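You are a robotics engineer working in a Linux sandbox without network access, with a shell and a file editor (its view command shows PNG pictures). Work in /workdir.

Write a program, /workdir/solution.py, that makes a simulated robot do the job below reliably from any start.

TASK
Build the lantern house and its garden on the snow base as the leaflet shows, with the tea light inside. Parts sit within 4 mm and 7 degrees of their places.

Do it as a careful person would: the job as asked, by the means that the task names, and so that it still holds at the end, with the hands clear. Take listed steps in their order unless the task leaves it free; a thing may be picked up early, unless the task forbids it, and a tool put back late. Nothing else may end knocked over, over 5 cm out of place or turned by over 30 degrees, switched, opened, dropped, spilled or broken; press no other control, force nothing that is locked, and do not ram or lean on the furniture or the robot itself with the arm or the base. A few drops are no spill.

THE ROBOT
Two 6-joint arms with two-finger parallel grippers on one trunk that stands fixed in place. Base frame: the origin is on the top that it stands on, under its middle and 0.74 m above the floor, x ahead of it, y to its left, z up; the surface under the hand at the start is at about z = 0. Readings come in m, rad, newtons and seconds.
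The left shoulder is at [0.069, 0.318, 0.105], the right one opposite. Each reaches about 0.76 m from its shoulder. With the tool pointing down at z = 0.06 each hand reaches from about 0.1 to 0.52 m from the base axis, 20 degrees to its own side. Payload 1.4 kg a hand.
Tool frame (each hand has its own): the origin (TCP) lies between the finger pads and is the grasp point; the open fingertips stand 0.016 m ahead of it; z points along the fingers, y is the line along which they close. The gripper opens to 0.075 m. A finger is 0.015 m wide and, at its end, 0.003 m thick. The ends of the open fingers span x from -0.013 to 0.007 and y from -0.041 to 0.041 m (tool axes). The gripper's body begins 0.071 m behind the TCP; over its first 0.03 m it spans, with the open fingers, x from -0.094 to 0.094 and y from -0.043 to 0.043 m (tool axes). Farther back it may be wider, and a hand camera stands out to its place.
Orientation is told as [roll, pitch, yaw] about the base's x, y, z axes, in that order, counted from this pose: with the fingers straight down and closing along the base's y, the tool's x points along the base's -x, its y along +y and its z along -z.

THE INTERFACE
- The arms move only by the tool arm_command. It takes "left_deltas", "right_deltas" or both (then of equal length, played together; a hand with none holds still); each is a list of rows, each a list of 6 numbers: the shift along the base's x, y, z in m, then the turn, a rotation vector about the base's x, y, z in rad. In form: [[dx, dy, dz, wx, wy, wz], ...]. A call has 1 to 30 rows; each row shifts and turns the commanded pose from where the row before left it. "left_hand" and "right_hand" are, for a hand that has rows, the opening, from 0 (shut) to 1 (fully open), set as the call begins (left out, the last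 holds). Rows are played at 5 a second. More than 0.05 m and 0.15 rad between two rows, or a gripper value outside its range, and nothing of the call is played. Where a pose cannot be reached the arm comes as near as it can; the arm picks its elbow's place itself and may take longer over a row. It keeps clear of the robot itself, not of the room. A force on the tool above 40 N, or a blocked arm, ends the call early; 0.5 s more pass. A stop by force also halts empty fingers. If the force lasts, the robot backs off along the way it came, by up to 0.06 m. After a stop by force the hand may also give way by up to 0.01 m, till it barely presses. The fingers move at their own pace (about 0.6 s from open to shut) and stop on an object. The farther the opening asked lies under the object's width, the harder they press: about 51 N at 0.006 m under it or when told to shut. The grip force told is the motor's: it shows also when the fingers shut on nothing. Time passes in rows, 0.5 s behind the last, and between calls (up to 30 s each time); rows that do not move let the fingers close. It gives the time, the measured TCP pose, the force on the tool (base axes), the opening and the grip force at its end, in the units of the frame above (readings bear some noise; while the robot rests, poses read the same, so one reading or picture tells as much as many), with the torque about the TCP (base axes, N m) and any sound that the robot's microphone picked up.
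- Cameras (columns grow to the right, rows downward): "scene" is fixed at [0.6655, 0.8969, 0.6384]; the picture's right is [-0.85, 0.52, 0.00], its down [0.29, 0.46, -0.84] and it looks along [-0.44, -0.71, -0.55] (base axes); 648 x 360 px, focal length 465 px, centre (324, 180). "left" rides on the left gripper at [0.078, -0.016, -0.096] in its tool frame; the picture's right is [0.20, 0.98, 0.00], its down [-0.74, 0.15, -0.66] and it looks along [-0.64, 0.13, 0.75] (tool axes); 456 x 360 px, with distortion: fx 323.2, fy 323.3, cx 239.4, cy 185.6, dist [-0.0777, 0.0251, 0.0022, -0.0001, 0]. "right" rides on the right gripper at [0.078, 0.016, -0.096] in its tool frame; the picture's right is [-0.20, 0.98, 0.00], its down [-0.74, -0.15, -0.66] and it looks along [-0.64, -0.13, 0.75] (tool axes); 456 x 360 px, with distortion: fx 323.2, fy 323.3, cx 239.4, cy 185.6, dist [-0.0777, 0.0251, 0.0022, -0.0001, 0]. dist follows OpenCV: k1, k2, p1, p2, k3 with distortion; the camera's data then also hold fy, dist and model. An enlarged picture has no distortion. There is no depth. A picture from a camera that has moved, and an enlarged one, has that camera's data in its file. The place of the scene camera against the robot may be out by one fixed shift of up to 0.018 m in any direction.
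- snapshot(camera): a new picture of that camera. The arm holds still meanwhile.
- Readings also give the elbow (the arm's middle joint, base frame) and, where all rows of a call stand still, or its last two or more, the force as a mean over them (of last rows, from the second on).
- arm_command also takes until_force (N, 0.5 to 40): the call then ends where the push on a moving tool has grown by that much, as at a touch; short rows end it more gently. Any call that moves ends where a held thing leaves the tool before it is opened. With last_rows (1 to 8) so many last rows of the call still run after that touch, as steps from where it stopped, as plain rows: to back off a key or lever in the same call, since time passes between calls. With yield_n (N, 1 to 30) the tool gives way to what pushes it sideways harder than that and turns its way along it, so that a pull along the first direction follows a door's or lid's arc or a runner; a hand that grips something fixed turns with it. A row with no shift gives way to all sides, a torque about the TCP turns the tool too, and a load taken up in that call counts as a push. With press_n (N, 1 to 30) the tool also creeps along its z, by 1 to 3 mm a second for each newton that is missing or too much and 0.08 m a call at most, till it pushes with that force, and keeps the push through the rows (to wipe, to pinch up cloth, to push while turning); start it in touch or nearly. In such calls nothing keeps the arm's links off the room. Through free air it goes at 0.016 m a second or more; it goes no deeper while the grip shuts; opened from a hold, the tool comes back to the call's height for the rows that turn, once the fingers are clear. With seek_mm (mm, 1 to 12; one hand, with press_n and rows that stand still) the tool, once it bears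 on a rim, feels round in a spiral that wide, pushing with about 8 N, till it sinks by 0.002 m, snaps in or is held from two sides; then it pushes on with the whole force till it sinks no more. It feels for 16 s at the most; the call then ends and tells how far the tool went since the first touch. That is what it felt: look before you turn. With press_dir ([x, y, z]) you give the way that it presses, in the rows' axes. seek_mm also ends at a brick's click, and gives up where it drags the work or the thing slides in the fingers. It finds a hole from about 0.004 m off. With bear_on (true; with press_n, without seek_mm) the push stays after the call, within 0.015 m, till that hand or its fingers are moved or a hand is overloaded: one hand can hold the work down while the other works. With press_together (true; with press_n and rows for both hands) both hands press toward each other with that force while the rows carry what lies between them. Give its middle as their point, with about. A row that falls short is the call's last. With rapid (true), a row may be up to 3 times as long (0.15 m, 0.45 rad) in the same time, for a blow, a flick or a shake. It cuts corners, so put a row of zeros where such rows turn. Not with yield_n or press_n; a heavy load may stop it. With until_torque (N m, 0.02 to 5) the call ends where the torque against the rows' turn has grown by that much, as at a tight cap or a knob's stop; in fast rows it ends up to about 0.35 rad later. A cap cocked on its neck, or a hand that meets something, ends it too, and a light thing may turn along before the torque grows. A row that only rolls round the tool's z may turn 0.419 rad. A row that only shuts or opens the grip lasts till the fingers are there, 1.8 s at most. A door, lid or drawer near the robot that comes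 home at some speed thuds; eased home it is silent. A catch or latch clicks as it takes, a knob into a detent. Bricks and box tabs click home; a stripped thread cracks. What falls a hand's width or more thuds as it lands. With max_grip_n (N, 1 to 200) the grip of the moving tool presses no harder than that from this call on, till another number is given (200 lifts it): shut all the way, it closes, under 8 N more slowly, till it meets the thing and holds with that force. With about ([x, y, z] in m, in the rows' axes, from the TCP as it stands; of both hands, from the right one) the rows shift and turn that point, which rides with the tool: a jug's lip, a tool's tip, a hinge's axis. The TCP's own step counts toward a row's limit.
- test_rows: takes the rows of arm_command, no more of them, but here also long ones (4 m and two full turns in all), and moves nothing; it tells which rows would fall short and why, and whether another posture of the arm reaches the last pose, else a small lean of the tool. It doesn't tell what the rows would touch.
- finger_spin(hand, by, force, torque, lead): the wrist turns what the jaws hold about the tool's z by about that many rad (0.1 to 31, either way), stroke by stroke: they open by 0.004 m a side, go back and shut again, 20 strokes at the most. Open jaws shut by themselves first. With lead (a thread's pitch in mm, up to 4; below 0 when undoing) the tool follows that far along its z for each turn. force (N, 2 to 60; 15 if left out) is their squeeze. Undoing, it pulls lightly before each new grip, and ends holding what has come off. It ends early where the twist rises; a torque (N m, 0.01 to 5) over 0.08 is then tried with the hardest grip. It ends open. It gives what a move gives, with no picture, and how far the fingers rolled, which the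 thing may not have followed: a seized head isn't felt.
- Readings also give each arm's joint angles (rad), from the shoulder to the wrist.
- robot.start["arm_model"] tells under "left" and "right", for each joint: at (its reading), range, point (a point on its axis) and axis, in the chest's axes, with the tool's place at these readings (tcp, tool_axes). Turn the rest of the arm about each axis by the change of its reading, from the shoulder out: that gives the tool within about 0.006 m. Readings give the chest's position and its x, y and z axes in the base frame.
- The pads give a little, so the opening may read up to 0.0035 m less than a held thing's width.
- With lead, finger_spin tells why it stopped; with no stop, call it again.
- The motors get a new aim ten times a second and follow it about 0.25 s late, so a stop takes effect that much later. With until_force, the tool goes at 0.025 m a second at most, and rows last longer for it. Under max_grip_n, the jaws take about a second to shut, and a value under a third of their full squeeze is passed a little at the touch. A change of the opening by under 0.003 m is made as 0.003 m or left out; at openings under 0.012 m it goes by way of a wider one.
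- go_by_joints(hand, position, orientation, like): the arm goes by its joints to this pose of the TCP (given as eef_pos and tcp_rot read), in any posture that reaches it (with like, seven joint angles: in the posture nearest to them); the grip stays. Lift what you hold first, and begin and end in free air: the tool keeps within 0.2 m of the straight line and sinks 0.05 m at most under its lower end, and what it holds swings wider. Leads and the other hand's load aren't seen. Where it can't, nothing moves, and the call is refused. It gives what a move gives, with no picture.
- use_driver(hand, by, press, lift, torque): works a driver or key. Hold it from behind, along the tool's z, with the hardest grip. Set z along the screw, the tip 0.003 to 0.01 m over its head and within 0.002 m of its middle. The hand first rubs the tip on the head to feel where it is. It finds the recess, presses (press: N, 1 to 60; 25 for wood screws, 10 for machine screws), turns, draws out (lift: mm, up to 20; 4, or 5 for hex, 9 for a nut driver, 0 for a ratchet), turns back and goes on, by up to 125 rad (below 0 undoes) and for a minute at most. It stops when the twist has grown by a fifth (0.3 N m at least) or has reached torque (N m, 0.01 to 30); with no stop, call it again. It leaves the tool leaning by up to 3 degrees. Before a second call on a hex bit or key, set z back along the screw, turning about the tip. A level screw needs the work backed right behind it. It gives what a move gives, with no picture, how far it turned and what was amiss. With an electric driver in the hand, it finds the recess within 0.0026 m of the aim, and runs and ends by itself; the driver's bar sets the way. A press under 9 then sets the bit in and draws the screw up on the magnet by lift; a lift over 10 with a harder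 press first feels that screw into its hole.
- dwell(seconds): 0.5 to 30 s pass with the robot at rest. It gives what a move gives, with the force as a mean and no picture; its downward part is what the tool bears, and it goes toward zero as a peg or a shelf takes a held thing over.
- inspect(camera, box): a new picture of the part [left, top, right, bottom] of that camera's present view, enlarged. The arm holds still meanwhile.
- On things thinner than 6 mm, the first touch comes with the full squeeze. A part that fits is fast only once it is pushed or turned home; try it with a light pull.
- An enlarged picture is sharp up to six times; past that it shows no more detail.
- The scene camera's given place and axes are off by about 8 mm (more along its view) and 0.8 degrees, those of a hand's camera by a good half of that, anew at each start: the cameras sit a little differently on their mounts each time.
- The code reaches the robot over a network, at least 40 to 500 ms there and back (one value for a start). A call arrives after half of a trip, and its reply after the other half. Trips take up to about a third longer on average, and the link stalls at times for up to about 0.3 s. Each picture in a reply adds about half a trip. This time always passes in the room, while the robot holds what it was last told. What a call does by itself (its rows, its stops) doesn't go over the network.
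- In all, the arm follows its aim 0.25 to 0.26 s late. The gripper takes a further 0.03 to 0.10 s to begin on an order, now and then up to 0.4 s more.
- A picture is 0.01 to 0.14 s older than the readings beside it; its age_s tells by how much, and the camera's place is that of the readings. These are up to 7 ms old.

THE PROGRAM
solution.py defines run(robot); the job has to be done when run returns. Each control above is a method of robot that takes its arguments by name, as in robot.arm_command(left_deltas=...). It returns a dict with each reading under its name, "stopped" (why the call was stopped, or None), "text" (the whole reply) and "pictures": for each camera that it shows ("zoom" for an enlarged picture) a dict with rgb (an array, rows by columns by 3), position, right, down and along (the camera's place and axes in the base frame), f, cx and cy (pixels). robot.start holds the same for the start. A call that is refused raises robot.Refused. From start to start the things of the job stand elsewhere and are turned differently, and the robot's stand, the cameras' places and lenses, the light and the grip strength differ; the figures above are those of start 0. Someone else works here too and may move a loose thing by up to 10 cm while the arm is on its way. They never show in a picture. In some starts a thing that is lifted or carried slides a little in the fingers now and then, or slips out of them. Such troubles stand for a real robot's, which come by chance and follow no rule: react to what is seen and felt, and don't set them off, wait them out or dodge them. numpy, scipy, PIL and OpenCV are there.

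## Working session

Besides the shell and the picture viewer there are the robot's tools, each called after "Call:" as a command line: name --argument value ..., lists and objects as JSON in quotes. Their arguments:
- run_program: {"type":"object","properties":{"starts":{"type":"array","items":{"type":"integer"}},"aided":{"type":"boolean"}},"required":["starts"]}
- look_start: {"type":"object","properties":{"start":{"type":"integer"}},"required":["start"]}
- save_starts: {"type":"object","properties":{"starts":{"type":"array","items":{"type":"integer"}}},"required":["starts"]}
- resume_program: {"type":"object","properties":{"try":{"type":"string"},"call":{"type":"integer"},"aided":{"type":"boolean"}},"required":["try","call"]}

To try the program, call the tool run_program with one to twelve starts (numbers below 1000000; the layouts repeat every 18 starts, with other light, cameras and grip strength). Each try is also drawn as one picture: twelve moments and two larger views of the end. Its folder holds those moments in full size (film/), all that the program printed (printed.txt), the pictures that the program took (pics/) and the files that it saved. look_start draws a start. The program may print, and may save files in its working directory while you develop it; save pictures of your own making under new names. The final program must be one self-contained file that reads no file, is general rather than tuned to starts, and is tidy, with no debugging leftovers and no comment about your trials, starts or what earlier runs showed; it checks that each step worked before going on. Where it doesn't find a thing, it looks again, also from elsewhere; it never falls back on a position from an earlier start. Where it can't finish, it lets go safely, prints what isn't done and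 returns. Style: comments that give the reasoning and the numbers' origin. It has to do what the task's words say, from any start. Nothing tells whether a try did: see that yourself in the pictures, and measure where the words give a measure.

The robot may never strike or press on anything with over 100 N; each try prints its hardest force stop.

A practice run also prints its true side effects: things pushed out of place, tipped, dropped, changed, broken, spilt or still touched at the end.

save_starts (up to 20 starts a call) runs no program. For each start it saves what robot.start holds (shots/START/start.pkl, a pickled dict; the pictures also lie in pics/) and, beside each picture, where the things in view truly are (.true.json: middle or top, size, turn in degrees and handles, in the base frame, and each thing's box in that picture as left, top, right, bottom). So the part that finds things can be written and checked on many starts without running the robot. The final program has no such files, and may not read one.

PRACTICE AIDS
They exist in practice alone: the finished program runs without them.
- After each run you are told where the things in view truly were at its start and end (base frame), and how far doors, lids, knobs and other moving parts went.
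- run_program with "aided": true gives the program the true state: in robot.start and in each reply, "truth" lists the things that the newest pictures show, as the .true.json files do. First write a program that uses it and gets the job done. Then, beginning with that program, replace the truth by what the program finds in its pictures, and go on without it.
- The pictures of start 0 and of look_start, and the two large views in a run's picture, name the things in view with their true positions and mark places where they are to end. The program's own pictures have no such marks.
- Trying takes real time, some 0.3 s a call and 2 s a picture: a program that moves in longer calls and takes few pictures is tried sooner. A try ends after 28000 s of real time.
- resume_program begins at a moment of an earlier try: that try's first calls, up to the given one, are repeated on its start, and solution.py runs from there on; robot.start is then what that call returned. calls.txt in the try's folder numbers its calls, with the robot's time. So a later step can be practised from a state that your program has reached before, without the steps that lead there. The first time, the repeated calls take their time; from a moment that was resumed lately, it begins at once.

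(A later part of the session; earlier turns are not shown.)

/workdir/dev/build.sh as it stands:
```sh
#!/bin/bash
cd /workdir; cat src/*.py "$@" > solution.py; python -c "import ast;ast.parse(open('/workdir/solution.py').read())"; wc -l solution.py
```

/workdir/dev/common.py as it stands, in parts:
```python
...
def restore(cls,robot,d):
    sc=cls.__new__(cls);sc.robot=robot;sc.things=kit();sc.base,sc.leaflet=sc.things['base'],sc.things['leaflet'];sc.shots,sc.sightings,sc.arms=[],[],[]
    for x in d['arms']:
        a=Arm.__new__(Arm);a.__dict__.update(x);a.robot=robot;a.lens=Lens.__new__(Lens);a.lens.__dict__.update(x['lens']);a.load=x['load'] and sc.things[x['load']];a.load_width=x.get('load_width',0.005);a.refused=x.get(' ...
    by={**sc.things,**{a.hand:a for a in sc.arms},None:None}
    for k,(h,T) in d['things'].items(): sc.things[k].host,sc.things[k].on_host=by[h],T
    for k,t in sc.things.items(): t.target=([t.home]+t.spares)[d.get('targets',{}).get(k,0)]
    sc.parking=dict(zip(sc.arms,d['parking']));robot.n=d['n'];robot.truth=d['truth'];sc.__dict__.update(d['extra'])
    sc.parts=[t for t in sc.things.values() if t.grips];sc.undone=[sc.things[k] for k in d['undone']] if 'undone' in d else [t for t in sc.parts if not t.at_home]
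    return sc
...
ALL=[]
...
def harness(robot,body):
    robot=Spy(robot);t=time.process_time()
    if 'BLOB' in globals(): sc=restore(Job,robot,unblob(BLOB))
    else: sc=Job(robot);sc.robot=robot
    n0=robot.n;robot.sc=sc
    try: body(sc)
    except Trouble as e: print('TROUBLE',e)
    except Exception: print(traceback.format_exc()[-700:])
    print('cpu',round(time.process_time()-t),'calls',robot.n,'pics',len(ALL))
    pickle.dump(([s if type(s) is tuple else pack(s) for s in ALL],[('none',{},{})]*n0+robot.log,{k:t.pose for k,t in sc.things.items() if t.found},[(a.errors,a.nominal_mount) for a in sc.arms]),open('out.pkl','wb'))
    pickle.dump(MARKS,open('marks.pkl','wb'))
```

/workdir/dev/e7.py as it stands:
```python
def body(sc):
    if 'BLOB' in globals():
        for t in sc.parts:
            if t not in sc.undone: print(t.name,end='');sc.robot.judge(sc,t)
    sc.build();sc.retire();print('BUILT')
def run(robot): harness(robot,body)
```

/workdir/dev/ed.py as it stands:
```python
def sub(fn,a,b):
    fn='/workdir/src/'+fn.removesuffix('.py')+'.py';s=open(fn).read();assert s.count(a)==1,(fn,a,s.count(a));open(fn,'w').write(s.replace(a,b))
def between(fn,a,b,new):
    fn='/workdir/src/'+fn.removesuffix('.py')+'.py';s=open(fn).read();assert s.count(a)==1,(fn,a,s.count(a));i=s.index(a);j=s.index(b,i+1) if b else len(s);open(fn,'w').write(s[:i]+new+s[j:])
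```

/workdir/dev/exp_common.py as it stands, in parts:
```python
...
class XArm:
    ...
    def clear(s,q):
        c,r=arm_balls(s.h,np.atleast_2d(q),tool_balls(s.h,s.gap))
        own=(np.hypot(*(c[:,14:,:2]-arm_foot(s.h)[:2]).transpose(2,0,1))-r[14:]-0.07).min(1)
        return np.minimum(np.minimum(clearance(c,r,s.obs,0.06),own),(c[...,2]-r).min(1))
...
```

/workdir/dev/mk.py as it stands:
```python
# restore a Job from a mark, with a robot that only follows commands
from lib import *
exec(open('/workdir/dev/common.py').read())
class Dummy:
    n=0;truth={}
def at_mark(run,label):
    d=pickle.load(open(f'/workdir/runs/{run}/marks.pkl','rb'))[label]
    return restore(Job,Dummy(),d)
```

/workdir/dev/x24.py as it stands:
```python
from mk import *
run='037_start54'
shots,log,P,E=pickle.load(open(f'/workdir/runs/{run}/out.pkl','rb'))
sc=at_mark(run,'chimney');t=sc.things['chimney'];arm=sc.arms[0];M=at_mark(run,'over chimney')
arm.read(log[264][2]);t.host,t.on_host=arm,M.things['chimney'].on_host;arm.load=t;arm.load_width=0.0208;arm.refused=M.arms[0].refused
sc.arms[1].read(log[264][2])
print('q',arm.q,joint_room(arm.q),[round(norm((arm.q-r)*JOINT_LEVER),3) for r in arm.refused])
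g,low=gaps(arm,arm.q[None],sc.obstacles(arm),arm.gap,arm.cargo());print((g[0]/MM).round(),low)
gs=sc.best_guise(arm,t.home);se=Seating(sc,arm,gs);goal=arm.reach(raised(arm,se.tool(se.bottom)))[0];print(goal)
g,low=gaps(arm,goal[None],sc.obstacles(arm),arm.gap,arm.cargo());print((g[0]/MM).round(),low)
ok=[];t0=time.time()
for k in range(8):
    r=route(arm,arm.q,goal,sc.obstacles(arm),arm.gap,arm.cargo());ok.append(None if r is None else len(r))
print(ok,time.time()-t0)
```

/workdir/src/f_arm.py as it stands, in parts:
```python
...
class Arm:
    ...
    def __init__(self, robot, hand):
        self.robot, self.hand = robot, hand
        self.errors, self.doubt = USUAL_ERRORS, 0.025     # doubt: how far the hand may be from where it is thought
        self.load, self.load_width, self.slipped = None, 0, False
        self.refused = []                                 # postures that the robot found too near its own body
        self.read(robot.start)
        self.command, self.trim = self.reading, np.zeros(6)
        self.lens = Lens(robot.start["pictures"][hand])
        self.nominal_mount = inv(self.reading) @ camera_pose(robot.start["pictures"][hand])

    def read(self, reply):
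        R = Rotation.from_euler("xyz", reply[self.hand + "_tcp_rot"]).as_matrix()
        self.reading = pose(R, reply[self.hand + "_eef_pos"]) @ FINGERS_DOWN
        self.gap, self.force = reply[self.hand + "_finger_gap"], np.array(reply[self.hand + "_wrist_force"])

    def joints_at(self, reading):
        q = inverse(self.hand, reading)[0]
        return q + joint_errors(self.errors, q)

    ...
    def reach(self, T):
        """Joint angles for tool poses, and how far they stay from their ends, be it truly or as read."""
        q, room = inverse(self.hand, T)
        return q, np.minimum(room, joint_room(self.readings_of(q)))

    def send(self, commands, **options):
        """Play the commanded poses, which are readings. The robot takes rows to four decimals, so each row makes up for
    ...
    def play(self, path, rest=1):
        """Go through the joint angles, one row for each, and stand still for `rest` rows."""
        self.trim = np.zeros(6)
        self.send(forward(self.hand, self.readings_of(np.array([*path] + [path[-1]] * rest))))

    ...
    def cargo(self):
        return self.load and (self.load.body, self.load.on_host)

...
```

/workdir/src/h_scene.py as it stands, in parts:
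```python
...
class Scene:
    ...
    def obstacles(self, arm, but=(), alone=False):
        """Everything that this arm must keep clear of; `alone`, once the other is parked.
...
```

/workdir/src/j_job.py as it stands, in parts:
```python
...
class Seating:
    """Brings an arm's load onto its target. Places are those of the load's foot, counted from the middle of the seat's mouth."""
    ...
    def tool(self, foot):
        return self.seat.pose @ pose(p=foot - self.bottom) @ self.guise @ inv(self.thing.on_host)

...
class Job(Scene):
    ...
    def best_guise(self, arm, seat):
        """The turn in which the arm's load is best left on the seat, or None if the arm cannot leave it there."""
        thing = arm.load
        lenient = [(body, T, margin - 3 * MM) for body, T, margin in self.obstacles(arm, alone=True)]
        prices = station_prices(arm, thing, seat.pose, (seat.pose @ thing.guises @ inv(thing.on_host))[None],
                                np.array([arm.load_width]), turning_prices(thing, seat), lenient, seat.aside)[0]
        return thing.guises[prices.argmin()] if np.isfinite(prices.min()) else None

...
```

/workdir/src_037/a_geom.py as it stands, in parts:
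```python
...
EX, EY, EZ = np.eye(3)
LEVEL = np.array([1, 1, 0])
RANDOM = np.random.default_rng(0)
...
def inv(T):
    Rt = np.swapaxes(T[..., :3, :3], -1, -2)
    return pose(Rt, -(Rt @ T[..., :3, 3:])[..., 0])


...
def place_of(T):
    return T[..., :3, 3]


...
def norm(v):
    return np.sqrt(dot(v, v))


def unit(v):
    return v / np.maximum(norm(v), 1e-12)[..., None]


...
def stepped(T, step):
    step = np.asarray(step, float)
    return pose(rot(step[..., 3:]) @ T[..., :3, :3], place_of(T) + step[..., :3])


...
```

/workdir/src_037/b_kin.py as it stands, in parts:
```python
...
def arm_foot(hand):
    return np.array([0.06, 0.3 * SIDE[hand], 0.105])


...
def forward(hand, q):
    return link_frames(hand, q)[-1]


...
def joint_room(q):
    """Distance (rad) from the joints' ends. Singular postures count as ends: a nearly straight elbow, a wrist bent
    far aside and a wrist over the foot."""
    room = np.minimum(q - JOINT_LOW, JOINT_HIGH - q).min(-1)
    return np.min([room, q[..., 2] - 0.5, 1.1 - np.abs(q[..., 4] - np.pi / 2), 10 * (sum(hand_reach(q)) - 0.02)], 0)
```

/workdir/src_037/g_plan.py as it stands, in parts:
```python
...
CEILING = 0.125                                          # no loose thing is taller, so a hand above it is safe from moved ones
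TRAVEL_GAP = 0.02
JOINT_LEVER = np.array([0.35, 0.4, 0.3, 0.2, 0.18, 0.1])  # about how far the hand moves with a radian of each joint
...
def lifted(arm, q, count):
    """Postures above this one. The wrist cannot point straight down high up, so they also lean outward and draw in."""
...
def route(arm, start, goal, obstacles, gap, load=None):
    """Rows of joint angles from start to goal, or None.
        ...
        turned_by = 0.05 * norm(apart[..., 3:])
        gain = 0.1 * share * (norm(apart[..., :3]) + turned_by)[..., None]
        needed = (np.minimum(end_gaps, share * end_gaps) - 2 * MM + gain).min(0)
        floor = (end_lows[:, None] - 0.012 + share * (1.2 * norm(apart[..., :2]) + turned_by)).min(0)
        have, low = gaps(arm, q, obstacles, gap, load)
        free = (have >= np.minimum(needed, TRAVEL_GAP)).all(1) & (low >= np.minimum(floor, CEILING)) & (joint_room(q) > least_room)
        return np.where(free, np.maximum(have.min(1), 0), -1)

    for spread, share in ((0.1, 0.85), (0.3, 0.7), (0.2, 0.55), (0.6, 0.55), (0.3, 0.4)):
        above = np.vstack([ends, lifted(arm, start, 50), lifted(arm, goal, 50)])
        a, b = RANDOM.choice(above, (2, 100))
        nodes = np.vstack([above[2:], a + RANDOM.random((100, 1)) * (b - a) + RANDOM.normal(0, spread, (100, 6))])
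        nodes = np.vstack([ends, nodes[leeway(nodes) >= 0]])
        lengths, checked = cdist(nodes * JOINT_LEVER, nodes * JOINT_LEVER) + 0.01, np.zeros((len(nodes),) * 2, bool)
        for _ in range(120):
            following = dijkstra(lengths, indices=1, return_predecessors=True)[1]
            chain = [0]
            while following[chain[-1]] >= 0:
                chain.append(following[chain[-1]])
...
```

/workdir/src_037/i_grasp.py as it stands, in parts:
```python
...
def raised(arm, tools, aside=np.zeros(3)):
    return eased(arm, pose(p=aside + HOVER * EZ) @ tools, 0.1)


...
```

```bash
cd /workdir/dev; export OMP_NUM_THREADS=1; python - <<'E'
s=open('x24.py').read()
s=s.replace("gs=sc.best_guise(arm,t.home);se=Seating(sc,arm,gs);goal=arm.reach(raised(arm,se.tool(se.bottom)))[0];print(goal)","""T=at_mark(run,'chimney').things['chimney'].pose;g=shots[[i for i,x in enumerate(log,1) if x[0] in('snapshot','inspect')].index(258)];arm.read(log[263][2]);t.on_host=inv(arm.pose)@g[4]@g[10][-1][1];arm.read(log[264][2])
for t.target in [t.home]+t.spares:
    gs=sc.best_guise(arm,t.target);print(gs is None)
    if gs is not None: break
se=Seating(sc,arm,gs);goal=arm.reach(raised(arm,se.tool(se.bottom)))[0];print(goal,joint_room(goal))""")
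open('x24.py','w').write(s)
E
python x24.py; grep -n "mark over chimney" -A14 ../runs/037_start54/printed.txt | grep -E "plan|TRUE|mark"; grep -c "no free way" ../runs/03[57]*/printed.txt | grep -v ":0"
```

```text
q [ 2.2983  0.0895  2.2181  1.3521  1.9625 -0.4352] 0.18394176886502733 [0.389, 0.035]
[ 23.  40.  40.  40.  40.  40.  40.  40.  40.  40.  40.  40.  40.  40.  40.  40.  40.  40.  40.  40.  40.  40.  40.  40.  40.  40.  19.  37. 369.  15.] [0.0315]
True
False
[ 0.6082  0.1196  2.12    0.9047  2.2471 -1.5772] 0.42370373618421864
[ 40.  40.  40.  40.  40.  40.  40.  40.  40.  40.  18.  40.  40.  40.  40.  36.  40.  33.  33.  21.  40.  40.  40.  40.  40.  40.  40.  43. 577. 578.] [0.0378]
[22, 22, None, 31, 24, None, 28, 30] 41.816582679748535
280:# mark over chimney 272 237
320:# mark over chimney 307 249
../runs/037_start54/printed.txt:5
```

```bash
cd /workdir/dev; export OMP_NUM_THREADS=1; python - <<'E'
from ed import *
between('g_plan','def lifted(','def route(','''def lifted(arm, q, count):
    """Postures above this one. The wrist cannot point straight down high up, so they also lean outward and draw in; from
    beside the arm's foot they have to go out instead."""
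    T = forward(arm.hand, q)
    out = (place_of(T) - arm_foot(arm.hand)) * LEVEL
    rise, lean, draw = RANDOM.uniform([0.015, -0.3, -0.3], [0.2, 1, 1], (count, 3)).T
    lean, draw = (np.maximum(x, 0)[:, None] * rise[:, None] for x in (lean, draw))
    draw *= np.where(RANDOM.uniform(0.1, 0.3, (count, 1)) < norm(out), 1, -1)
    q, room = arm.reach(stepped(T, np.c_[rise[:, None] * EZ - draw * unit(out), 5 * lean * np.cross(unit(out), EZ)]))
    return q[room > 0.03]


''')
E
python x24.py | tail -1
```

```text
[20, None, 26, None, None, 20, 28, None] 51.57587432861328
```

```bash
cd /workdir/dev; export OMP_NUM_THREADS=1; python - <<'E'
s=open('x24.py').read()
s=s[:s.index("ok=[]")]+'''
src=open('/workdir/src/g_plan.py').read()
src=src.replace("        return np.where(free, np.maximum","        STAT.append((len(q),~(have >= np.minimum(needed, TRAVEL_GAP)),low<np.minimum(floor, CEILING),joint_room(q)<=least_room,norm((q-start)*JOINT_LEVER)<norm((q-goal)*JOINT_LEVER)))\\n        return np.where(free, np.maximum")
STAT=[];exec(src)
for k in range(3):
    STAT.clear();r=route(arm,arm.q,goal,sc.obstacles(arm),arm.gap,arm.cargo());print(None if r is None else len(r),len(STAT))
    for side in (True,False):
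        E=[s for s in STAT if s[0]<100]
        print(side,{i:int(n) for i,n in enumerate(sum((s[1][s[4]==side].any(0)*1 for s in E))) if n},'low',sum(s[2][s[4]==side].any() for s in E),'room',sum(s[3][s[4]==side].any() for s in E))
print([len(lifted(arm,q,50)) for q in (arm.q,goal)],[(len(o[0].solids) if hasattr(o[0],'solids') else 0) for o in sc.obstacles(arm)][:9])
'''
open('x25.py','w').write(s)
E
python x25.py | tail -10
```

```text
20 587
True {0: 545, 21: 352} low 486 room 0
False {10: 8, 21: 4, 25: 11} low 361 room 0
None 588
True {0: 563, 2: 1, 21: 349, 22: 1} low 471 room 0
False {10: 5, 21: 4, 22: 3, 23: 2, 25: 9} low 412 room 0
26 550
True {0: 511, 21: 298} low 477 room 0
False {10: 7, 21: 3, 22: 7, 25: 10} low 346 room 0
[14, 35] [2, 2, 1, 1, 1, 1, 1, 0, 0]
```

```bash
cd /workdir/dev; export OMP_NUM_THREADS=1; cp ../src_037/g_plan.py ../src/g_plan.py; python - <<'E'
from ed import *
sub('g_plan','''    for spread, share in ((0.1, 0.85), (0.3, 0.7), (0.2, 0.55), (0.6, 0.55), (0.3, 0.4)):
        above = np.vstack([ends, lifted(arm, start, 50), lifted(arm, goal, 50)])
''','''    for spread, share in ((0.1, 0.85), (0.3, 0.7), (0.2, 0.55), (0.6, 0.55), (0.3, 0.4), (0.2, 0.25)):
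        above = np.vstack([ends, lifted(arm, start, 50), lifted(arm, goal, 50), *arm.trail])
''')
sub('f_arm','''        self.refused = []  ''','''        self.trail = []                                   # recent postures: the way into a tight spot is also a way out
        self.refused = []  ''')
sub('f_arm','''        self.trim = np.zeros(6)
        self.send(forward''','''        self.trim, self.trail = np.zeros(6), [*self.trail, *path[::3]][-20:]
        self.send(forward''')
s=open('common.py').read()
s=s.replace("a.slipped=False;","a.slipped=False;a.trail=x.get('trail',[]);")
open('common.py','w').write(s)
s=open('x24.py').read()
s=s.replace("ok=[];","""on=t.on_host
for c in (253,254,257):
    arm.read(log[c-2][2] if log[c-2][0]=='arm_command' else log[c-3][2]);T=arm.reading
    for k,row in enumerate(log[c-1][1]['left_deltas']):
        T=stepped(T,row)
        if k%3==0: arm.trail.append(arm.joints_at(T))
arm.read(log[264][2])
ok=[];""")
open('x24.py','w').write(s)
E
python x24.py | tail -1
```

```text
[21, 21, 30, 25, 25, 23, 24, 22] 6.264354705810547
```

```bash
cd /workdir/dev; python - <<'E'
s=open('common.py').read()
s=s.replace("'pics',len(ALL))","'pics',len(ALL),'MB',__import__('resource').getrusage(0).ru_maxrss//1024)")
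open('common.py','w').write(s)
E
cd ..; dev/build.sh dev/common.py dev/e7.py
```

```text
2505 solution.py
```

Call:
run_program --starts '[54,58,60,70,65,45]' --aided true

```text
start 54: the program ran to its end; ended at 948 s after 383 calls; force stops 0; side effects: lh chimney is still touched; picture: runs/038_start54/film.png
truly, at the start (base frame, m): snow base middle [0.28, 0.32, 0.01], turned 131.0 degrees; battery tea light middle [0.142, 0.146, 0.019], turned 175.0 degrees; red door gable middle [0.491, 0.376, 0.066], turned -129.0 degrees; white back gable middle [0.533, 0.341, 0.066], turned -129.0 degrees; side wall middle [0.406, 0.445, 0.043], turned -129.0 degrees; side wall middle [0.448, 0.411, 0.043], turned -129.0 degrees; picket fence middle [0.363, 0.48, 0.029], turned -129.0 degrees; grey roof middle [0.467, 0.18, 0.04], turned -132.0 degrees; orange chimney middle [0.033, 0.16, 0.021], turned -120.0 degrees; tall fir tree middle [0.245, -0.149, 0.055], turned 54.0 degrees; small fir tree middle [0.059, 0.104, 0.038], turned 54.0 degrees; wooden snowman middle [0.299, 0.042, 0.038], turned 123.0 degrees; star post middle [0.196, -0.056, 0.063], turned -133.0 degrees; black top hat middle [0.259, 0.14, 0.009], turned -68.0 degrees; garden block middle [0.22, -0.03, 0.008], turned -133.0 degrees; lantern house leaflet middle [0.556, -0.004, 0.133], turned -135.0 degrees
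truly, at the end (base frame, m): snow base middle [0.28, 0.32, 0.01], turned 131.0 degrees; red door gable middle [0.304, 0.333, 0.07], turned 131.0 degrees; side wall middle [0.244, 0.338, 0.047], turned -139.0 degrees; picket fence middle [0.363, 0.48, 0.029], turned -129.0 degrees; grey roof middle [0.27, 0.305, 0.113], turned -50.0 degrees; orange chimney middle [0.357, 0.238, 0.059], turned -66.0 degrees; small fir tree middle [0.059, 0.104, 0.038], turned 54.0 degrees; wooden snowman middle [0.299, 0.042, 0.038], turned 123.0 degrees; star post middle [0.196, -0.056, 0.063], turned -133.0 degrees; black top hat middle [0.259, 0.14, 0.009], turned -68.0 degrees; lantern house leaflet middle [0.556, -0.004, 0.133], turned -135.0 degrees; wall block middle [0.452, 0.408, 0.008], turned -129.0 degrees; garden block middle [0.22, -0.03, 0.008], turned -133.0 degrees
6. ] [-7.  10.8  8.3] [ 0.9 -0.5  0.4]
   track l base  0.92 93 [-0.1  1.4 -0.1] [-0.   0.   0.2]
   track r base  0.88 123 [-0.1  0.1  0.1] [ 0.  0. -0.]
   track r chimney  0.79 41 [-0.2  0.5 -0.2] [0.1 0.1 0. ]
   track l chimney  0.67 20 [-0.1  0.2  0.2] [-0.1 -0.1  0. ]
   fused [-0.1  0.1  0.   0.   0.  -0. ] [-0.1  0.4 -0.3  0.1  0.   0. ] 0.1
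   = foot [-10.8  11.5  16.4] true-est [-1.  0.  0.] tilt 3 2.3
   dab [-7.3  3.5  5.6] [-6.5  9.3  7.2] [-0.3 -0.7 -0.8]
   track l base  0.86 86 [-0.6 -1.6  0.2] [ 0.   0.  -0.3]
   track r base  0.82 121 [-0.1  0.1  0. ] [0. 0. 0.]
   track r chimney  0.79 41 [-0.1  0.4 -0.3] [-0. -0.  0.]
   track l chimney  0.57 17 [-0.1  0.   0.2] [-0. -0. -0.]
   fused [ 0.  0. -0. -0. -0.  0.] [-0.1  0.4 -0.2 -0.  -0.   0. ] 0.1
   = foot [-8.3 10.4 16.3] true-est [-1.  1.  0.] tilt 4 2.5
   dab [-7.7  3.4  6.1] [-6.6  9.5  8.7] [-0.2  0.  -0.2]
   track l base  0.93 95 [-0.3  0.3 -0.3] [ 0.  0. -0.]
   track r base  0.87 123 [-0.  -0.1  0.1] [-0.  0. -0.]
   track r chimney  0.79 41 [-0.1  0.4 -0.2] [-0.  -0.1  0. ]
   track l chimney  0.68 21 [-0.2  0.2  0.1] [-0.1 -0.   0. ]
   fused [-0.   0.  -0.  -0.  -0.1  0. ] [-0.1  0.4 -0.2 -0.  -0.  -0. ] 0.1
   = foot [-11.4  11.6  16.9] true-est [-1.  1. -0.] tilt 4 2.6
   dab [-3.   1.8  6.1] [-2.   8.2  8.4] [-0.6  0.  -0.1]
   track l base  0.93 84 [0.8 0.5 0.3] [ 0.  -0.   0.1]
   track r base  0.86 132 [-0.   0.1  0.1] [0. 0. 0.]
   track r chimney  0.84 42 [-0.   0.3 -0.3] [-0.  0.  0.]
   track l chimney  0.6 18 [-0.1  0.1  0.2] [-0.  -0.1 -0. ]
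   fused [ 0.1  0.  -0.1 -0.   0.   0. ] [-0.1  0.3 -0.2 -0.   0.   0. ] 0.1
   = foot [-5.6 10.8 18.1] true-est [-1.  1. -0.] tilt 4 2.7
   dab [-12.    5.5   6.3] [-11.6  12.6   8.2] [ 0.1 -0.4  0.2]
                ~~~~~~~~^^^^^^^^^^^^^^^^^^^^^^^^^^^^^^^^^^^^^^^^^^^^^^^^^^^^^^^^^^^^^^^^^^^^^^^^^^^^^^^^^^^^^^^^^^^^^^^^^
  File "solution.py", line 2484, in _keep
    ALL.append(_look(sc,*a))
               ~~~~~^^^^^^^
  File "solution.py", line 1469, in look
    shot = arm.look(*window)
  File "solution.py", line 1189, in look
    shot = Shot(self, self.robot.inspect(camera=self.hand, box=box)["pictures"]["zoom"])
                      ~~~~~~~~~~~~~~~~~~^^^^^^^^^^^^^^^^^^^^^^^^^^^
  File "solution.py", line 2455, in f
    if s.n-s.__dict__.get('since',s.n)>150: raise RuntimeError('too long')
                                            ^^^^^^^^^^^^^^^^^^^^^^^^^^^^^^
RuntimeError: too long

cpu 249 calls 383 pics 139 MB 1562

start 58: the program ran to its end; ended at 1042 s after 404 calls; force stops 0; side effects: none; picture: runs/038_start58/film.png
truly, at the start (base frame, m): snow base middle [0.305, -0.064, 0.01], turned -88.0 degrees; battery tea light middle [0.478, 0.017, 0.019], turned -135.0 degrees; white back gable middle [0.384, 0.245, 0.066], turned -64.0 degrees; side wall middle [0.237, 0.172, 0.043], turned -64.0 degrees; side wall middle [0.286, 0.196, 0.043], turned -64.0 degrees; picket fence middle [0.187, 0.147, 0.029], turned -64.0 degrees; grey roof middle [0.475, -0.115, 0.04], turned 95.0 degrees; orange chimney middle [0.371, -0.433, 0.021], turned 167.0 degrees; tall fir tree middle [0.443, -0.446, 0.055], turned -104.0 degrees; small fir tree middle [0.157, -0.072, 0.038], turned -39.0 degrees; wooden snowman middle [0.563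, -0.322, 0.038], turned 106.0 degrees; star post middle [0.39, -0.31, 0.063], turned -90.0 degrees; black top hat middle [0.154, -0.4, 0.009], turned 152.0 degrees; wall block middle [0.29, 0.198, 0.008], turned -64.0 degrees; garden block middle [0.39, -0.275, 0.008], turned -90.0 degrees; lantern house leaflet middle [0.646, -0.06, 0.133], turned -90.0 degrees
truly, at the end (base frame, m): snow base middle [0.305, -0.064, 0.01], turned -88.0 degrees; battery tea light middle [0.319, -0.058, 0.032], turned -163.0 degrees; red door gable middle [0.278, -0.06, 0.07], turned -88.0 degrees; white back gable middle [0.362, -0.057, 0.07], turned -88.0 degrees; side wall middle [0.318, -0.016, 0.047], turned 2.0 degrees; side wall middle [0.322, -0.101, 0.047], turned 2.0 degrees; grey roof middle [0.319, -0.059, 0.113], turned 92.0 degrees; orange chimney middle [0.319, -0.059, 0.162], turned -136.0 degrees; tall fir tree middle [0.347, 0.035, 0.065], turned 155.0 degrees; small fir tree middle [0.359, -0.157, 0.048], turned 94.0 degrees; wooden snowman middle [0.563, -0.322, 0.038], turned 106.0 degrees; star post middle [0.447, -0.13, 0.004], turned -45.0 degrees; black top hat middle [0.154, -0.4, 0.009], turned 152.0 degrees; garden block middle [0.39, -0.275, 0.008], turned -90.0 degrees; lantern house leaflet middle [0.646, -0.06, 0.133], turned -90.0 degrees
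] [-0.9 -2.  -0.9] [ 1.1 -0.3  1.9]
   track r base  0.86 43 [ 0.1 -0.4  0.1] [ 0. -0.  0.]
   track l base  0.58 21 [ 0.5 -0.2  0.4] [-0.  0.  0.]
   track r small tree  0.81 87 [-0.1 -0.1  0.2] [ 0.1 -0.3  0. ]
   = foot [ 0.8 -0.2  4.2] true-est [ 0. -0.  1.] tilt 0 0.3
   dab [ 0.7  0.1 -0.9] [ 1.5 -0.  -6.7] [ 0.8  0.3 -0.4]
     on [  0.7  -0.3 -10.6] [ 0.1 -0.6 -0.3]
     on [  1.   -0.1 -11. ] [0.2 0.  1.2]
   track r base  0.84 38 [-0.2 -0.2 -0.1] [-0.  -0.  -0.1]
   track l base  0.71 25 [ 0.5 -0.3  0.7] [-0.1  0.  -0.1]
   track l small tree  0.89 108 [-1.3  1.9  2.1] [ 0.4 -0.1  0. ]
   track r small tree  0.8 86 [ 0.3  0.  -0.4] [-0. -0.  0.]
   fused [ 0.1  0.7  0.5  0.3 -0.1  0.1] [-1.3  1.1  1.2  0.1 -0.  -0.1] 0.9
   = foot [-0.1  0.4 -9.8] true-est [ 0. -0.  0.] tilt 1 1.2
   home True [-0.1  0.4  0.2] [0.2 0.  1.2]
   track r base  0.9 65 [ 0.4 -1.   0.6] [-0.   0.1 -0.1]
   track l base  0.8 33 [-0.   0.1  0.2] [-0.  0. -0.]
   track l small tree  0.94 133 [-0.4  0.7  0.3] [0.4 0.8 0. ]
   track r small tree  0.75 101 [ 0.3 -0.5 -0.6] [-0.3  0.2 -0. ]
   fused [ 0.1  0.4  0.3  0.4  0.2 -0. ] [-0.8  0.8  0.7  0.3  0.4  0.1] 0.8
   = foot [  0.1   0.4 -10.4] true-est [-0.  0.  1.] tilt 0 0.3
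   sits True True [-0.6 -0.2 -0.4  0.2 -0.3 -0. ]
  TRUE [-0.  1.  1.] foot 0.01 tilt 0 yaw -178 base [0.305, -0.064] -88.0
# mark star 386 221
  plan right 3.0 0 -15 
   track r garden block  0.89 132 [-0.5 -1.2 -2.8] [-0.  0.  0.]
   track r star  0.77 110 [-0.4  0.2 -0.4] [-0.1  0.3  0.6]
  plan right 3.0 0 -20 
   track r garden block  0.76 199 [ 0.   0.1 -0.3] [-0.  -0.1  0.2]
  grip [0.3 0.2 0.8 0.2 0.1 0.1] gap 8.7 9.0
  ! 397 stopped in row 8 (right hand): the held thing left the tool; the commanded pose is now the measured one []
the right arm stopped: stopped in row 8 (right hand): the held thing left the tool; the commanded pose is now the measured one; trying again
   track r star  0.05 8 [ 1.1 -0.3  0.2] [ 0. -0.  0.]
find star 0.21 0.16 0.23 (array([ 0.483, -0.098, -0.003]), 89)
there is no hold on the star; trying again
there is no hold on the star; trying again
there is no hold on the star; trying again
there is no hold on the star; trying again
there is no hold on the star; trying again
there is no hold on the star; trying again
there is no hold on the star; trying again
there is no hold on the star; trying again
there is no hold on the star; trying again
TROUBLE the star does not get into its place
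cpu 247 calls 404 pics 138 MB 1636

start 60: the program ran to its end; ended at 1397 s after 513 calls; force stops 0; side effects: lh post is still touched; picture: runs/038_start60/film.png
truly, at the start (base frame, m): snow base middle [0.279, 0.117, 0.01], turned -91.0 degrees; battery tea light middle [0.138, 0.247, 0.019], turned -178.0 degrees; red door gable middle [0.342, 0.396, 0.066], turned -91.0 degrees; white back gable middle [0.397, 0.394, 0.066], turned -91.0 degrees; side wall middle [0.233, 0.398, 0.043], turned -91.0 degrees; side wall middle [0.288, 0.397, 0.043], turned -91.0 degrees; picket fence middle [0.178, 0.399, 0.029], turned -91.0 degrees; grey roof middle [0.451, 0.242, 0.04], turned -81.0 degrees; orange chimney middle [0.089, 0.026, 0.021], turned 20.0 degrees; tall fir tree middle [0.42, 0.123, 0.055], turned -143.0 degrees; small fir tree middle [0.52, -0.101, 0.038], turned 85.0 degrees; wooden snowman middle [0.587, -0.114, 0.038], turned -43.0 degrees; star post middle [0.405, -0.13, 0.063], turned -90.0 degrees; garden block middle [0.405, -0.095, 0.008], turned -90.0 degrees; wall block middle [0.293, 0.397, 0.008], turned -91.0 degrees
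truly, at the end (base frame, m): snow base middle [0.279, 0.117, 0.01], turned -91.0 degrees; red door gable middle [0.252, 0.123, 0.07], turned 89.0 degrees; side wall middle [0.295, 0.164, 0.047], turned 179.0 degrees; picket fence middle [0.178, 0.399, 0.029], turned -91.0 degrees; grey roof middle [0.292, 0.122, 0.113], turned -91.0 degrees; tall fir tree middle [0.326, 0.214, 0.065], turned -137.0 degrees; wooden snowman middle [0.587, -0.114, 0.038], turned -43.0 degrees; star post middle [0.257, 0.207, 0.084], turned -91.0 degrees; black top hat middle [0.284, -0.221, 0.009], turned -53.0 degrees; wall block middle [0.293, 0.397, 0.008], turned -91.0 degrees; garden block middle [0.405, -0.095, 0.008], turned -90.0 degrees; lantern house leaflet middle [0.646, 0.14, 0.133], turned -90.0 degrees

   dab [ 1.2  6.1 -2.4] [ 0.3  6.  -0.3] [-0.9 -2.1  1. ]
   track r base  0.0 0 [0. 0. 0.] [0. 0. 0.]
   track r star  0.0 0 [ 0.  0. -0.] [ 0.  0. -0.]
   = foot [2.1 6.5 0.2] true-est [ 7. -6.  0.] tilt 1 0.4
   dab [ 7.3  0.7 -2.3] [6.5 1.8 0.1] [-0.7  0.9  2. ]
   track r base  0.0 0 [0. 0. 0.] [0. 0. 0.]
   track r star  0.0 0 [ 0.  0. -0.] [0. 0. 0.]
   = foot [6.6 2.1 3.6] true-est [ 7. -6. -0.] tilt 1 0.3
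   dab [-2.2 -3.4 -2.2] [-1.  -2.2 -0.7] [-1.9 -4.6 -0.9]
   track r base  0.17 1 [0.  0.4 0.1] [ 0.  0. -0.]
   track r star  0.0 0 [ 0.  0. -0.] [-0.  0. -0.]
   = foot [-2.  -3.5  1. ] true-est [ 7. -6.  0.] tilt 1 0.2
   dab [-4.4  3.  -2.2] [-4.6  1.  -0.7] [ 0.2 -0.4  0.8]
the star does not go into its place; trying again
  watch 1 0.6 0.31 0.32 [-0.95 -0.15 -0.27] 0.01
   track r base  0.0 0 [0. 0. 0.] [0. 0. 0.]
   track l base  0.77 100 [ 4.3  4.8 -1.1] [-0.2  0.4 -0.5]
   track l star  0.4 42 [-4.6  0.7 -0.4] [-0.4  0.2 -0.2]
   track r star  0.17 2 [-0.4  0.1 -0.1] [-0.1  0.   0. ]
   = foot [ 0.4 -1.  15.1] true-est [ 7. -6.  0.] tilt 2 0.4
# mark over star 501 225
   track r base  0.0 0 [0. 0. 0.] [0. 0. 0.]
   track l base  0.67 92 [ 0.1  0.1 -0.1] [ 0.  0. -0.]
   track l star  0.3 29 [-4.   0.5 -0.1] [-0.2 -0.4 -0.1]
   track r star  0.0 0 [-0.  0.  0.] [-0. -0. -0.]
   = foot [-0.3 -0.4  3.4] true-est [ 7. -6.  0.] tilt 2 0.2
   dab [ 0.1 -0.1  0. ] [-0.4 -0.6 -0.4] [-0.2  0.5  1.3]
   track r base  0.0 0 [0. 0. 0.] [0. 0. 0.]
   track l base  0.67 93 [ 0.   0.1 -0.1] [ 0.  0. -0.]
   track l star  0.44 44 [-5.8 -5.4  4.3] [ 0.9 -0.3  0.1]
   track r star  0.0 0 [ 0.  0. -0.] [-0.  0. -0.]
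   = foot [-0.1  0.5  3.6] true-est [ 7. -6. -0.] tilt 2 0.1
   dab [ 2.9  0.4 -0.4] [ 2.8  0.2 -0.2] [-0.7 -0.6 -0.5]
^^^^^^^^^^^^^^^^^^^^^^^^^
  File "solution.py", line 1996, in poise
    self.arm.follow([tool], 0.004)
    ~~~~~~~~~~~~~~~^^^^^^^^^^^^^^^
  File "solution.py", line 1151, in follow
    self.send([*line(self.command, commands[0], stride, 5 * stride), *commands[1:]])
    ~~~~~~~~~^^^^^^^^^^^^^^^^^^^^^^^^^^^^^^^^^^^^^^^^^^^^^^^^^^^^^^^^^^^^^^^^^^^^^^^
  File "solution.py", line 1130, in send
    reply = self.robot.arm_command(**{self.hand + "_deltas": rows[first:first + 30]}, **options)
  File "solution.py", line 2455, in f
    if s.n-s.__dict__.get('since',s.n)>150: raise RuntimeError('too long')
                                            ^^^^^^^^^^^^^^^^^^^^^^^^^^^^^^
RuntimeError: too long

cpu 228 calls 513 pics 156 MB 1584

start 70: the program ran to its end; ended at 1426 s after 593 calls; force stops 0; side effects: lh man is still touched; picture: runs/038_start70/film.png
truly, at the start (base frame, m): snow base middle [0.3, 0.04, 0.01], turned -90.0 degrees; battery tea light middle [0.114, -0.012, 0.019], turned -19.0 degrees; red door gable middle [0.416, 0.335, 0.066], turned -68.0 degrees; white back gable middle [0.467, 0.356, 0.066], turned -68.0 degrees; side wall middle [0.314, 0.295, 0.043], turned -68.0 degrees; side wall middle [0.365, 0.315, 0.043], turned -68.0 degrees; picket fence middle [0.263, 0.274, 0.029], turned -68.0 degrees; grey roof middle [0.467, 0.016, 0.04], turned -86.0 degrees; orange chimney middle [0.495, -0.096, 0.021], turned -125.0 degrees; tall fir tree middle [0.47, -0.311, 0.055], turned -45.0 degrees; small fir tree middle [0.215, -0.17, 0.038], turned -49.0 degrees; wooden snowman middle [0.139, 0.122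, 0.038], turned -59.0 degrees; star post middle [0.405, -0.23, 0.063], turned -90.0 degrees; black top hat middle [0.384, -0.336, 0.009], turned -19.0 degrees; garden block middle [0.405, -0.195, 0.008], turned -90.0 degrees; wall block middle [0.37, 0.317, 0.008], turned -68.0 degrees
truly, at the end (base frame, m): snow base middle [0.3, 0.04, 0.01], turned -90.0 degrees; red door gable middle [0.273, 0.045, 0.07], turned -90.0 degrees; white back gable middle [0.357, 0.045, 0.07], turned -90.0 degrees; side wall middle [0.315, 0.002, 0.047], turned 0.0 degrees; picket fence middle [0.263, 0.274, 0.029], turned -68.0 degrees; grey roof middle [0.317, 0.045, 0.113], turned -90.0 degrees; orange chimney middle [0.317, 0.045, 0.162], turned -123.0 degrees; tall fir tree middle [0.345, 0.138, 0.065], turned -111.0 degrees; small fir tree middle [0.35, -0.055, 0.048], turned 102.0 degrees; wooden snowman middle [0.251, -0.037, 0.064], turned -93.0 degrees; star post middle [0.279, 0.136, 0.067], turned -94.0 degrees; black top hat middle [0.384, -0.336, 0.009], turned -19.0 degrees; garden block middle [0.405, -0.195, 0.008], turned -90.0 degrees; wall block middle [0.37, 0.317, 0.008], turned -68.0 degrees; lantern house leaflet middle [0.645, 0.046, 0.133], turned -90.0 degrees
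 -0.3 -0. ]
   track l snowman  0.65 77 [ 0.  -0.1 -0.1] [ 0.1 -0.2  0. ]
   = foot [-1.9  2.2  4.2] true-est [-15.  -8.   2.] tilt 1 0.4
   dab [ 2.1  4.6 -2.1] [-0.8  4.9 -2.6] [0.7 0.4 2.2]
   track l base  0.39 14 [6.9 0.6 0.1] [-0.  0.  1.]
   track r base  0.84 105 [ 0.1 -0.  -0. ] [ 0.  0. -0.]
   track r snowman  0.2 21 [ 0.7 -0.9  1.5] [ 0.2  0.5 -0. ]
   track l snowman  0.66 79 [-0.1  0.   0.1] [-0.  -0.1 -0. ]
   = foot [1.8 4.5 2. ] true-est [-15.  -7.   3.] tilt 0 0.1
   dab [-2.   0.1 -2.2] [ 0.6  1.4 -2.2] [-0.6 -0.3  0.6]
   track l base  0.25 8 [7.8 0.5 0.2] [-0.   0.   0.2]
   track r base  0.8 105 [-0.  -0.   0.1] [ 0. -0.  0.]
   track r snowman  0.19 24 [-2.4  1.2 -2.4] [-1.8 -0.6 -0.1]
   track l snowman  0.63 76 [ 0. -0. -0.] [0.  0.1 0. ]
   = foot [-1.5  0.1  2.2] true-est [-15.  -8.   3.] tilt 0 0.1
   dab [-1.8 -1.4 -2.1] [ 1.1 -0.7 -2.3] [-0.9 -0.2 -0.2]
   track l base  0.39 12 [ 7.  -0.3  0.2] [-0.  -0.   1.2]
   track r base  0.82 107 [0.  0.  0.1] [ 0. -0.  0.]
   track r snowman  0.2 26 [-2.1  4.8 -1.7] [-4.  -1.3 -0. ]
   track l snowman  0.68 81 [0.  0.1 0. ] [-0.1  0.1  0. ]
   = foot [-1.1 -1.5  1.8] true-est [-15.  -8.   2.] tilt 0 0.2
   dab [-3.9 -1.5 -2.1] [ 0.8 -0.3 -2.2] [-0.5 -1.3  0.3]
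  WATCH 583 roof (array([0.314, 0.045, 0.113]), 0) -> [0.317 0.045 0.113] 0 -90.0
the snowman does not go into its place; trying again
  watch 49 0.9 0.68 0.35 [ 0.18 -0.76 -0.63] 0.69
   track l base  0.26 12 [8.  1.7 0. ] [-0.   0.   0.4]
   track r base WIDE 0.61 79 [ 11.  -13.6   3. ] [0.1 0.  1.9]
   track r snowman  0.2 27 [1.6 1.6 2.7] [-2.2  0.2 -0. ]
   track l snowman  0.68 81 [-0.2 -0.   0.3] [0.  0.1 0. ]
   = foot [ 1.6  0.4 19. ] true-est [-15.  -8.   2.] tilt 1 0.4
# mark over snowman 588 284
in settle
    self.follow(rocking(T, point, (18, 15, 12, 9, 6, 3, 0, 0)))
    ~~~~~~~~~~~^^^^^^^^^^^^^^^^^^^^^^^^^^^^^^^^^^^^^^^^^^^^^^^^
  File "solution.py", line 1151, in follow
    self.send([*line(self.command, commands[0], stride, 5 * stride), *commands[1:]])
    ~~~~~~~~~^^^^^^^^^^^^^^^^^^^^^^^^^^^^^^^^^^^^^^^^^^^^^^^^^^^^^^^^^^^^^^^^^^^^^^^
  File "solution.py", line 1130, in send
    reply = self.robot.arm_command(**{self.hand + "_deltas": rows[first:first + 30]}, **options)
  File "solution.py", line 2455, in f
    if s.n-s.__dict__.get('since',s.n)>150: raise RuntimeError('too long')
                                            ^^^^^^^^^^^^^^^^^^^^^^^^^^^^^^
RuntimeError: too long

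cpu 284 calls 593 pics 195 MB 1429

start 65: the program ran to its end; ended at 1276 s after 518 calls; force stops 0; side effects: none; picture: runs/038_start65/film.png
truly, at the start (base frame, m): snow base middle [0.3, 0.341, 0.01], turned -38.0 degrees; battery tea light middle [0.093, 0.176, 0.019], turned -163.0 degrees; red door gable middle [0.578, 0.353, 0.066], turned -143.0 degrees; white back gable middle [0.611, 0.309, 0.066], turned -143.0 degrees; side wall middle [0.512, 0.441, 0.043], turned -143.0 degrees; side wall middle [0.545, 0.397, 0.043], turned -143.0 degrees; picket fence middle [0.479, 0.485, 0.029], turned -143.0 degrees; grey roof middle [0.362, 0.097, 0.04], turned -48.0 degrees; orange chimney middle [0.0, 0.18, 0.021], turned -46.0 degrees; tall fir tree middle [0.137, -0.114, 0.055], turned -33.0 degrees; small fir tree middle [0.215, 0.206, 0.038], turned -73.0 degrees; wooden snowman middle [0.183, -0.154, 0.016], turned -168.0 degrees; star post middle [0.192, -0.013, 0.063], turned -137.0 degrees; black top hat middle [0.095, -0.009, 0.009], turned -9.0 degrees; garden block middle [0.218, 0.011, 0.008], turned -137.0 degrees; lantern house leaflet middle [0.556, -0.004, 0.133], turned -135.0 degrees
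truly, at the end (base frame, m): snow base middle [0.3, 0.341, 0.01], turned -38.0 degrees; red door gable middle [0.279, 0.322, 0.07], turned 142.0 degrees; white back gable middle [0.332, 0.389, 0.07], turned 142.0 degrees; side wall middle [0.272, 0.382, 0.047], turned -128.0 degrees; side wall middle [0.339, 0.329, 0.047], turned -128.0 degrees; picket fence middle [0.198, 0.338, 0.033], turned 142.0 degrees; grey roof middle [0.304, 0.354, 0.113], turned -38.0 degrees; orange chimney middle [0.305, 0.354, 0.162], turned 128.0 degrees; tall fir tree middle [0.252, 0.437, 0.065], turned -75.0 degrees; small fir tree middle [0.406, 0.321, 0.048], turned -119.0 degrees; wooden snowman middle [0.348, 0.253, 0.048], turned -40.0 degrees; star post middle [0.211, 0.386, 0.067], turned -38.0 degrees; black top hat middle [0.347, 0.252, 0.086], turned 0.0 degrees
 check red gable [-0.1 -0.2 -0.1  0.3 -0.2 -0.3]
   track r red gable  0.86 108 [0.1 0.2 0.1] [0.2 0.1 0.2]
   check red gable [0.2 0.1 0.1 0.1 0.3 0.2]
   track r white gable  0.2 4 [-0.1  0.   0. ] [-0. -0. -0.]
   track r white gable  0.19 3 [ 0.1 -0.1 -0. ] [ 0.  0. -0.]
   track r roof  0.78 102 [-1.  -0.2 -0.9] [0.2 0.1 0.1]
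   check roof [-0.8  0.5 -0.9  0.2 -0.1  0.1]
   track r roof  0.66 91 [ 0.3 -0.3 -0.5] [ 0.1 -0.1 -0.2]
   check roof [-0.2 -0.4 -0.5 -0.  -0.1 -0.2]
   track r chimney  0.59 13 [ 0.5 -0.1 -0.4] [ 0.   0.1 -0. ]
   track r chimney  0.58 22 [ 0.4 -0.9 -0.4] [ 0.1 -0.  -0. ]
   check chimney [-0.5 -0.9 -0.4  0.1 -0.1 -0. ]
   track r tall tree  0.0 0 [0. 0. 0.] [0. 0. 0.]
   track r tall tree  0.0 0 [-0.1  0.  -0. ] [-0. -0.  0.]
   track l base  0.84 70 [1.2 3.9 2. ] [ 0.  -0.1  0.2]
   track l base  0.87 137 [0.3 1.8 0.5] [ 0.  -0.2 -0.1]
   track l tall tree  0.82 108 [-0.2 -0.1 -0.2] [ 0.4 -0.3 -0. ]
   check tall tree [-0.1 -0.7 -0.2  0.5 -0.  -0. ]
   track l tall tree  0.9 163 [ 0.7 -0.2 -0.3] [-0.  -0.2  0. ]
   check tall tree [ 0.5  0.1 -0.3  0.1 -0.2  0. ]
   track r small tree  0.8 125 [ 0.3  0.4 -0.1] [-0. -0.  0.]
   check small tree [-0.   0.5 -0.1 -0.  -0.   0. ]
   track r small tree  0.68 84 [-0.1 -0.  -0.2] [ 0. -0. -0.]
   check small tree [-0.  -0.  -0.2  0.  -0.  -0. ]
   track r star  0.8 93 [-0.4 -0.5 -0.8] [ 0.5 -1.1 -0. ]
   check star [-0.5 -1.7 -0.8  1.1 -0.6 -0. ]
   track r star  0.2 30 [-0.  -1.1 -0.8] [ 0.5  0.  -0. ]
   track l base  0.85 92 [1.1 3.5 1.9] [-0.  -0.1  0. ]
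   track l base  0.89 149 [0.5 0.6 0. ] [-0.  -0.1 -0.2]
   track l star  0.77 110 [ 0.5 -1.4 -0.6] [ 1.9 -1.7  0. ]
   check star [ 1.1 -3.3 -0.7  2.6 -0.1  0. ]
   track l star  0.78 113 [ 0.9 -1.1  0.4] [ 2.1 -1.4  0.1]
   check star [ 1.5 -2.7  0.4  2.5  0.2  0.1]
   track r snowman  0.63 87 [-0.3  1.   0.6] [-0.3 -0.1  0. ]
   check snowman [-1.   0.7  0.6 -0.2 -0.2  0. ]
   track r snowman  0.67 96 [0.2 0.5 0.2] [-0.2  0.1  0. ]
   check snowman [-0.2  0.7  0.2 -0.2 -0.1 -0. ]
   track r fence  0.84 122 [ 0.5  0.  -0.3] [-0.2  0.3 -0.4]
   check fence [ 0.4  0.5 -0.3 -0.3  0.1 -0.4]
   track r fence  0.44 72 [-0.1  0.9  0.3] [-0.1  0.1 -0. ]
   check fence [-0.6  0.7  0.3 -0.1 -0.  -0. ]
   track r hat  0.51 19 [-0.8  0.2  0.2] [-0. -0.  0.]
   check hat [-0.7 -0.3  0.2  0.  -0.  -0. ]
   track r hat  0.89 76 [ 0.2 -0.   0.1] [ 0. -0. -0.]
   check hat [ 0.2  0.1  0.1  0.  -0.  -0. ]
BUILT
cpu 291 calls 518 pics 184 MB 1674

start 45: the program ran to its end; ended at 1197 s after 476 calls; force stops 0; side effects: none; picture: runs/038_start45/film.png
truly, at the start (base frame, m): snow base middle [0.29, -0.037, 0.01], turned -86.0 degrees; battery tea light middle [0.284, -0.376, 0.019], turned -140.0 degrees; red door gable middle [0.376, 0.267, 0.066], turned -68.0 degrees; white back gable middle [0.433, 0.29, 0.066], turned -68.0 degrees; side wall middle [0.281, 0.228, 0.043], turned -68.0 degrees; side wall middle [0.331, 0.249, 0.043], turned -68.0 degrees; picket fence middle [0.23, 0.207, 0.029], turned -68.0 degrees; grey roof middle [0.468, 0.036, 0.04], turned -86.0 degrees; orange chimney middle [0.151, -0.056, 0.021], turned 29.0 degrees; tall fir tree middle [0.367, -0.378, 0.055], turned -175.0 degrees; small fir tree middle [0.442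, -0.383, 0.038], turned -50.0 degrees; wooden snowman middle [0.144, -0.18, 0.038], turned 111.0 degrees; star post middle [0.408, -0.277, 0.063], turned -93.0 degrees; black top hat middle [0.213, -0.345, 0.009], turned -56.0 degrees; garden block middle [0.405, -0.245, 0.008], turned -90.0 degrees; wall block middle [0.336, 0.251, 0.008], turned -68.0 degrees
truly, at the end (base frame, m): snow base middle [0.29, -0.037, 0.01], turned -86.0 degrees; red door gable middle [0.262, -0.034, 0.07], turned -87.0 degrees; white back gable middle [0.346, -0.029, 0.07], turned -87.0 degrees; side wall middle [0.301, 0.011, 0.047], turned 3.0 degrees; side wall middle [0.307, -0.073, 0.047], turned 3.0 degrees; picket fence middle [0.219, 0.037, 0.033], turned -86.0 degrees; grey roof middle [0.304, -0.031, 0.113], turned -86.0 degrees; tall fir tree middle [0.329, 0.064, 0.065], turned 106.0 degrees; small fir tree middle [0.345, -0.129, 0.048], turned -3.0 degrees; wooden snowman middle [0.255, -0.131, 0.048], turned -87.0 degrees; star post middle [0.266, 0.06, 0.067], turned -87.0 degrees; black top hat middle [0.255, -0.131, 0.086], turned -47.0 degrees
E [-0. -2.  2.] foot 0.076 tilt 2 yaw 39 base [0.29, -0.037] -86.0
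# mark end 470 249
   track r base  0.91 157 [ 0.8 -0.8  3. ] [-0.1 -0.1  0.2]
   track r base  0.88 220 [-3.   3.5 -0.3] [ 0.6 -0.2  0. ]
   track r left wall  0.0 0 [-0.  0.  0.] [-0. -0.  0.]
   track r left wall  0.5 10 [-0.2 -0.4 -0.1] [ 0.1 -0.   0.1]
   track r right wall  0.81 55 [-0.2 -0.2 -0.1] [ 0.1  0.1 -0.2]
   check right wall [-0.1 -0.2 -0.1  0.1  0.1 -0.2]
   track r right wall  0.86 30 [-1.1 -2.  -0. ] [ 0.  -0.   0.3]
   check right wall [-1.3 -2.  -0.   0.  -0.   0.3]
   track r red gable  0.75 102 [ 0.5 -0.1 -0.1] [-0.1 -0.1 -0.5]
   check red gable [ 0.1  0.4 -0.1  0.1 -0.1 -0.5]
   track r red gable  0.83 120 [ 0.3 -0.  -0.1] [-0.   0.1  0.3]
   check red gable [ 0.   0.4 -0.1 -0.1 -0.   0.3]
   track r white gable  0.64 14 [ 0.1 -0.1 -0. ] [-0. -0.  0.]
   track r white gable  0.0 0 [0. 0. 0.] [0. 0. 0.]
   track r roof  0.87 193 [-0.1  0.8 -0.1] [-0.  -0.1 -0.1]
   check roof [-0.1  0.8 -0.1 -0.  -0.1 -0.1]
   track r roof  0.81 125 [ 0.4 -0.8 -0.8] [-0.1 -0.  -0.2]
   check roof [ 0.3 -0.8 -0.8 -0.1 -0.  -0.2]
   track r chimney  0.0 0 [0. 0. 0.] [0. 0. 0.]
   track r chimney  0.0 0 [0. 0. 0.] [0. 0. 0.]
   track r tall tree  0.0 0 [0. 0. 0.] [0. 0. 0.]
   track r tall tree  0.61 73 [ 0.1 -0.4 -0.3] [-0.4 -0.   0. ]
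   check tall tree [ 0.1  0.1 -0.3 -0.  -0.4  0. ]
   track r small tree  0.88 133 [ 0.6  0.3 -0.3] [-0.1  0.1  0. ]
   check small tree [-0.3  0.6 -0.3 -0.1 -0.1  0. ]
   track r small tree  0.76 100 [-0.1  0.2 -0.4] [ 0.1 -0.1 -0. ]
   check small tree [-0.1 -0.1 -0.4  0.1  0.1 -0. ]
   track r star  0.76 99 [ 0.2 -0.3 -0.5] [ 0.1 -0.2 -0.1]
   check star [ 0.3 -0.  -0.5  0.2  0.1 -0.1]
   track r star  0.86 119 [-0.  0. -0.] [-0.1 -0.1  0. ]
   check star [-0.1 -0.1 -0.   0.1 -0.1  0. ]
   track r snowman  0.67 86 [-0.4  0.5  0.2] [-0.2  0.3 -0. ]
   check snowman [-0.7 -0.1  0.2 -0.3 -0.1 -0. ]
   track r snowman  0.77 103 [ 0.2 -1.5  0.6] [0.  0.4 0. ]
   check snowman [ 1.6  0.3  0.6 -0.4  0.1  0. ]
   track r fence  0.83 123 [ 0.8 -0.4 -0.1] [ 0.2  0.7 -0.4]
   check fence [ 0.5  1.  -0.1 -0.7  0.2 -0.4]
   track r fence  0.89 177 [ 1.   0.2 -0.3] [-0.1  0.3  0. ]
   check fence [-0.2  1.1 -0.3 -0.3 -0.1  0. ]
   track r hat  0.82 70 [0.2 0.5 0.2] [ 0.1 -0.   0. ]
   check hat [-0.5  0.3  0.2  0.   0.1  0. ]
   track r hat  0.84 71 [ 0.4 -1.1  0.2] [0.2 0.1 0. ]
   check hat [ 1.2  0.3  0.2 -0.1  0.2  0. ]
BUILT
cpu 255 calls 476 pics 167 MB 1514
```

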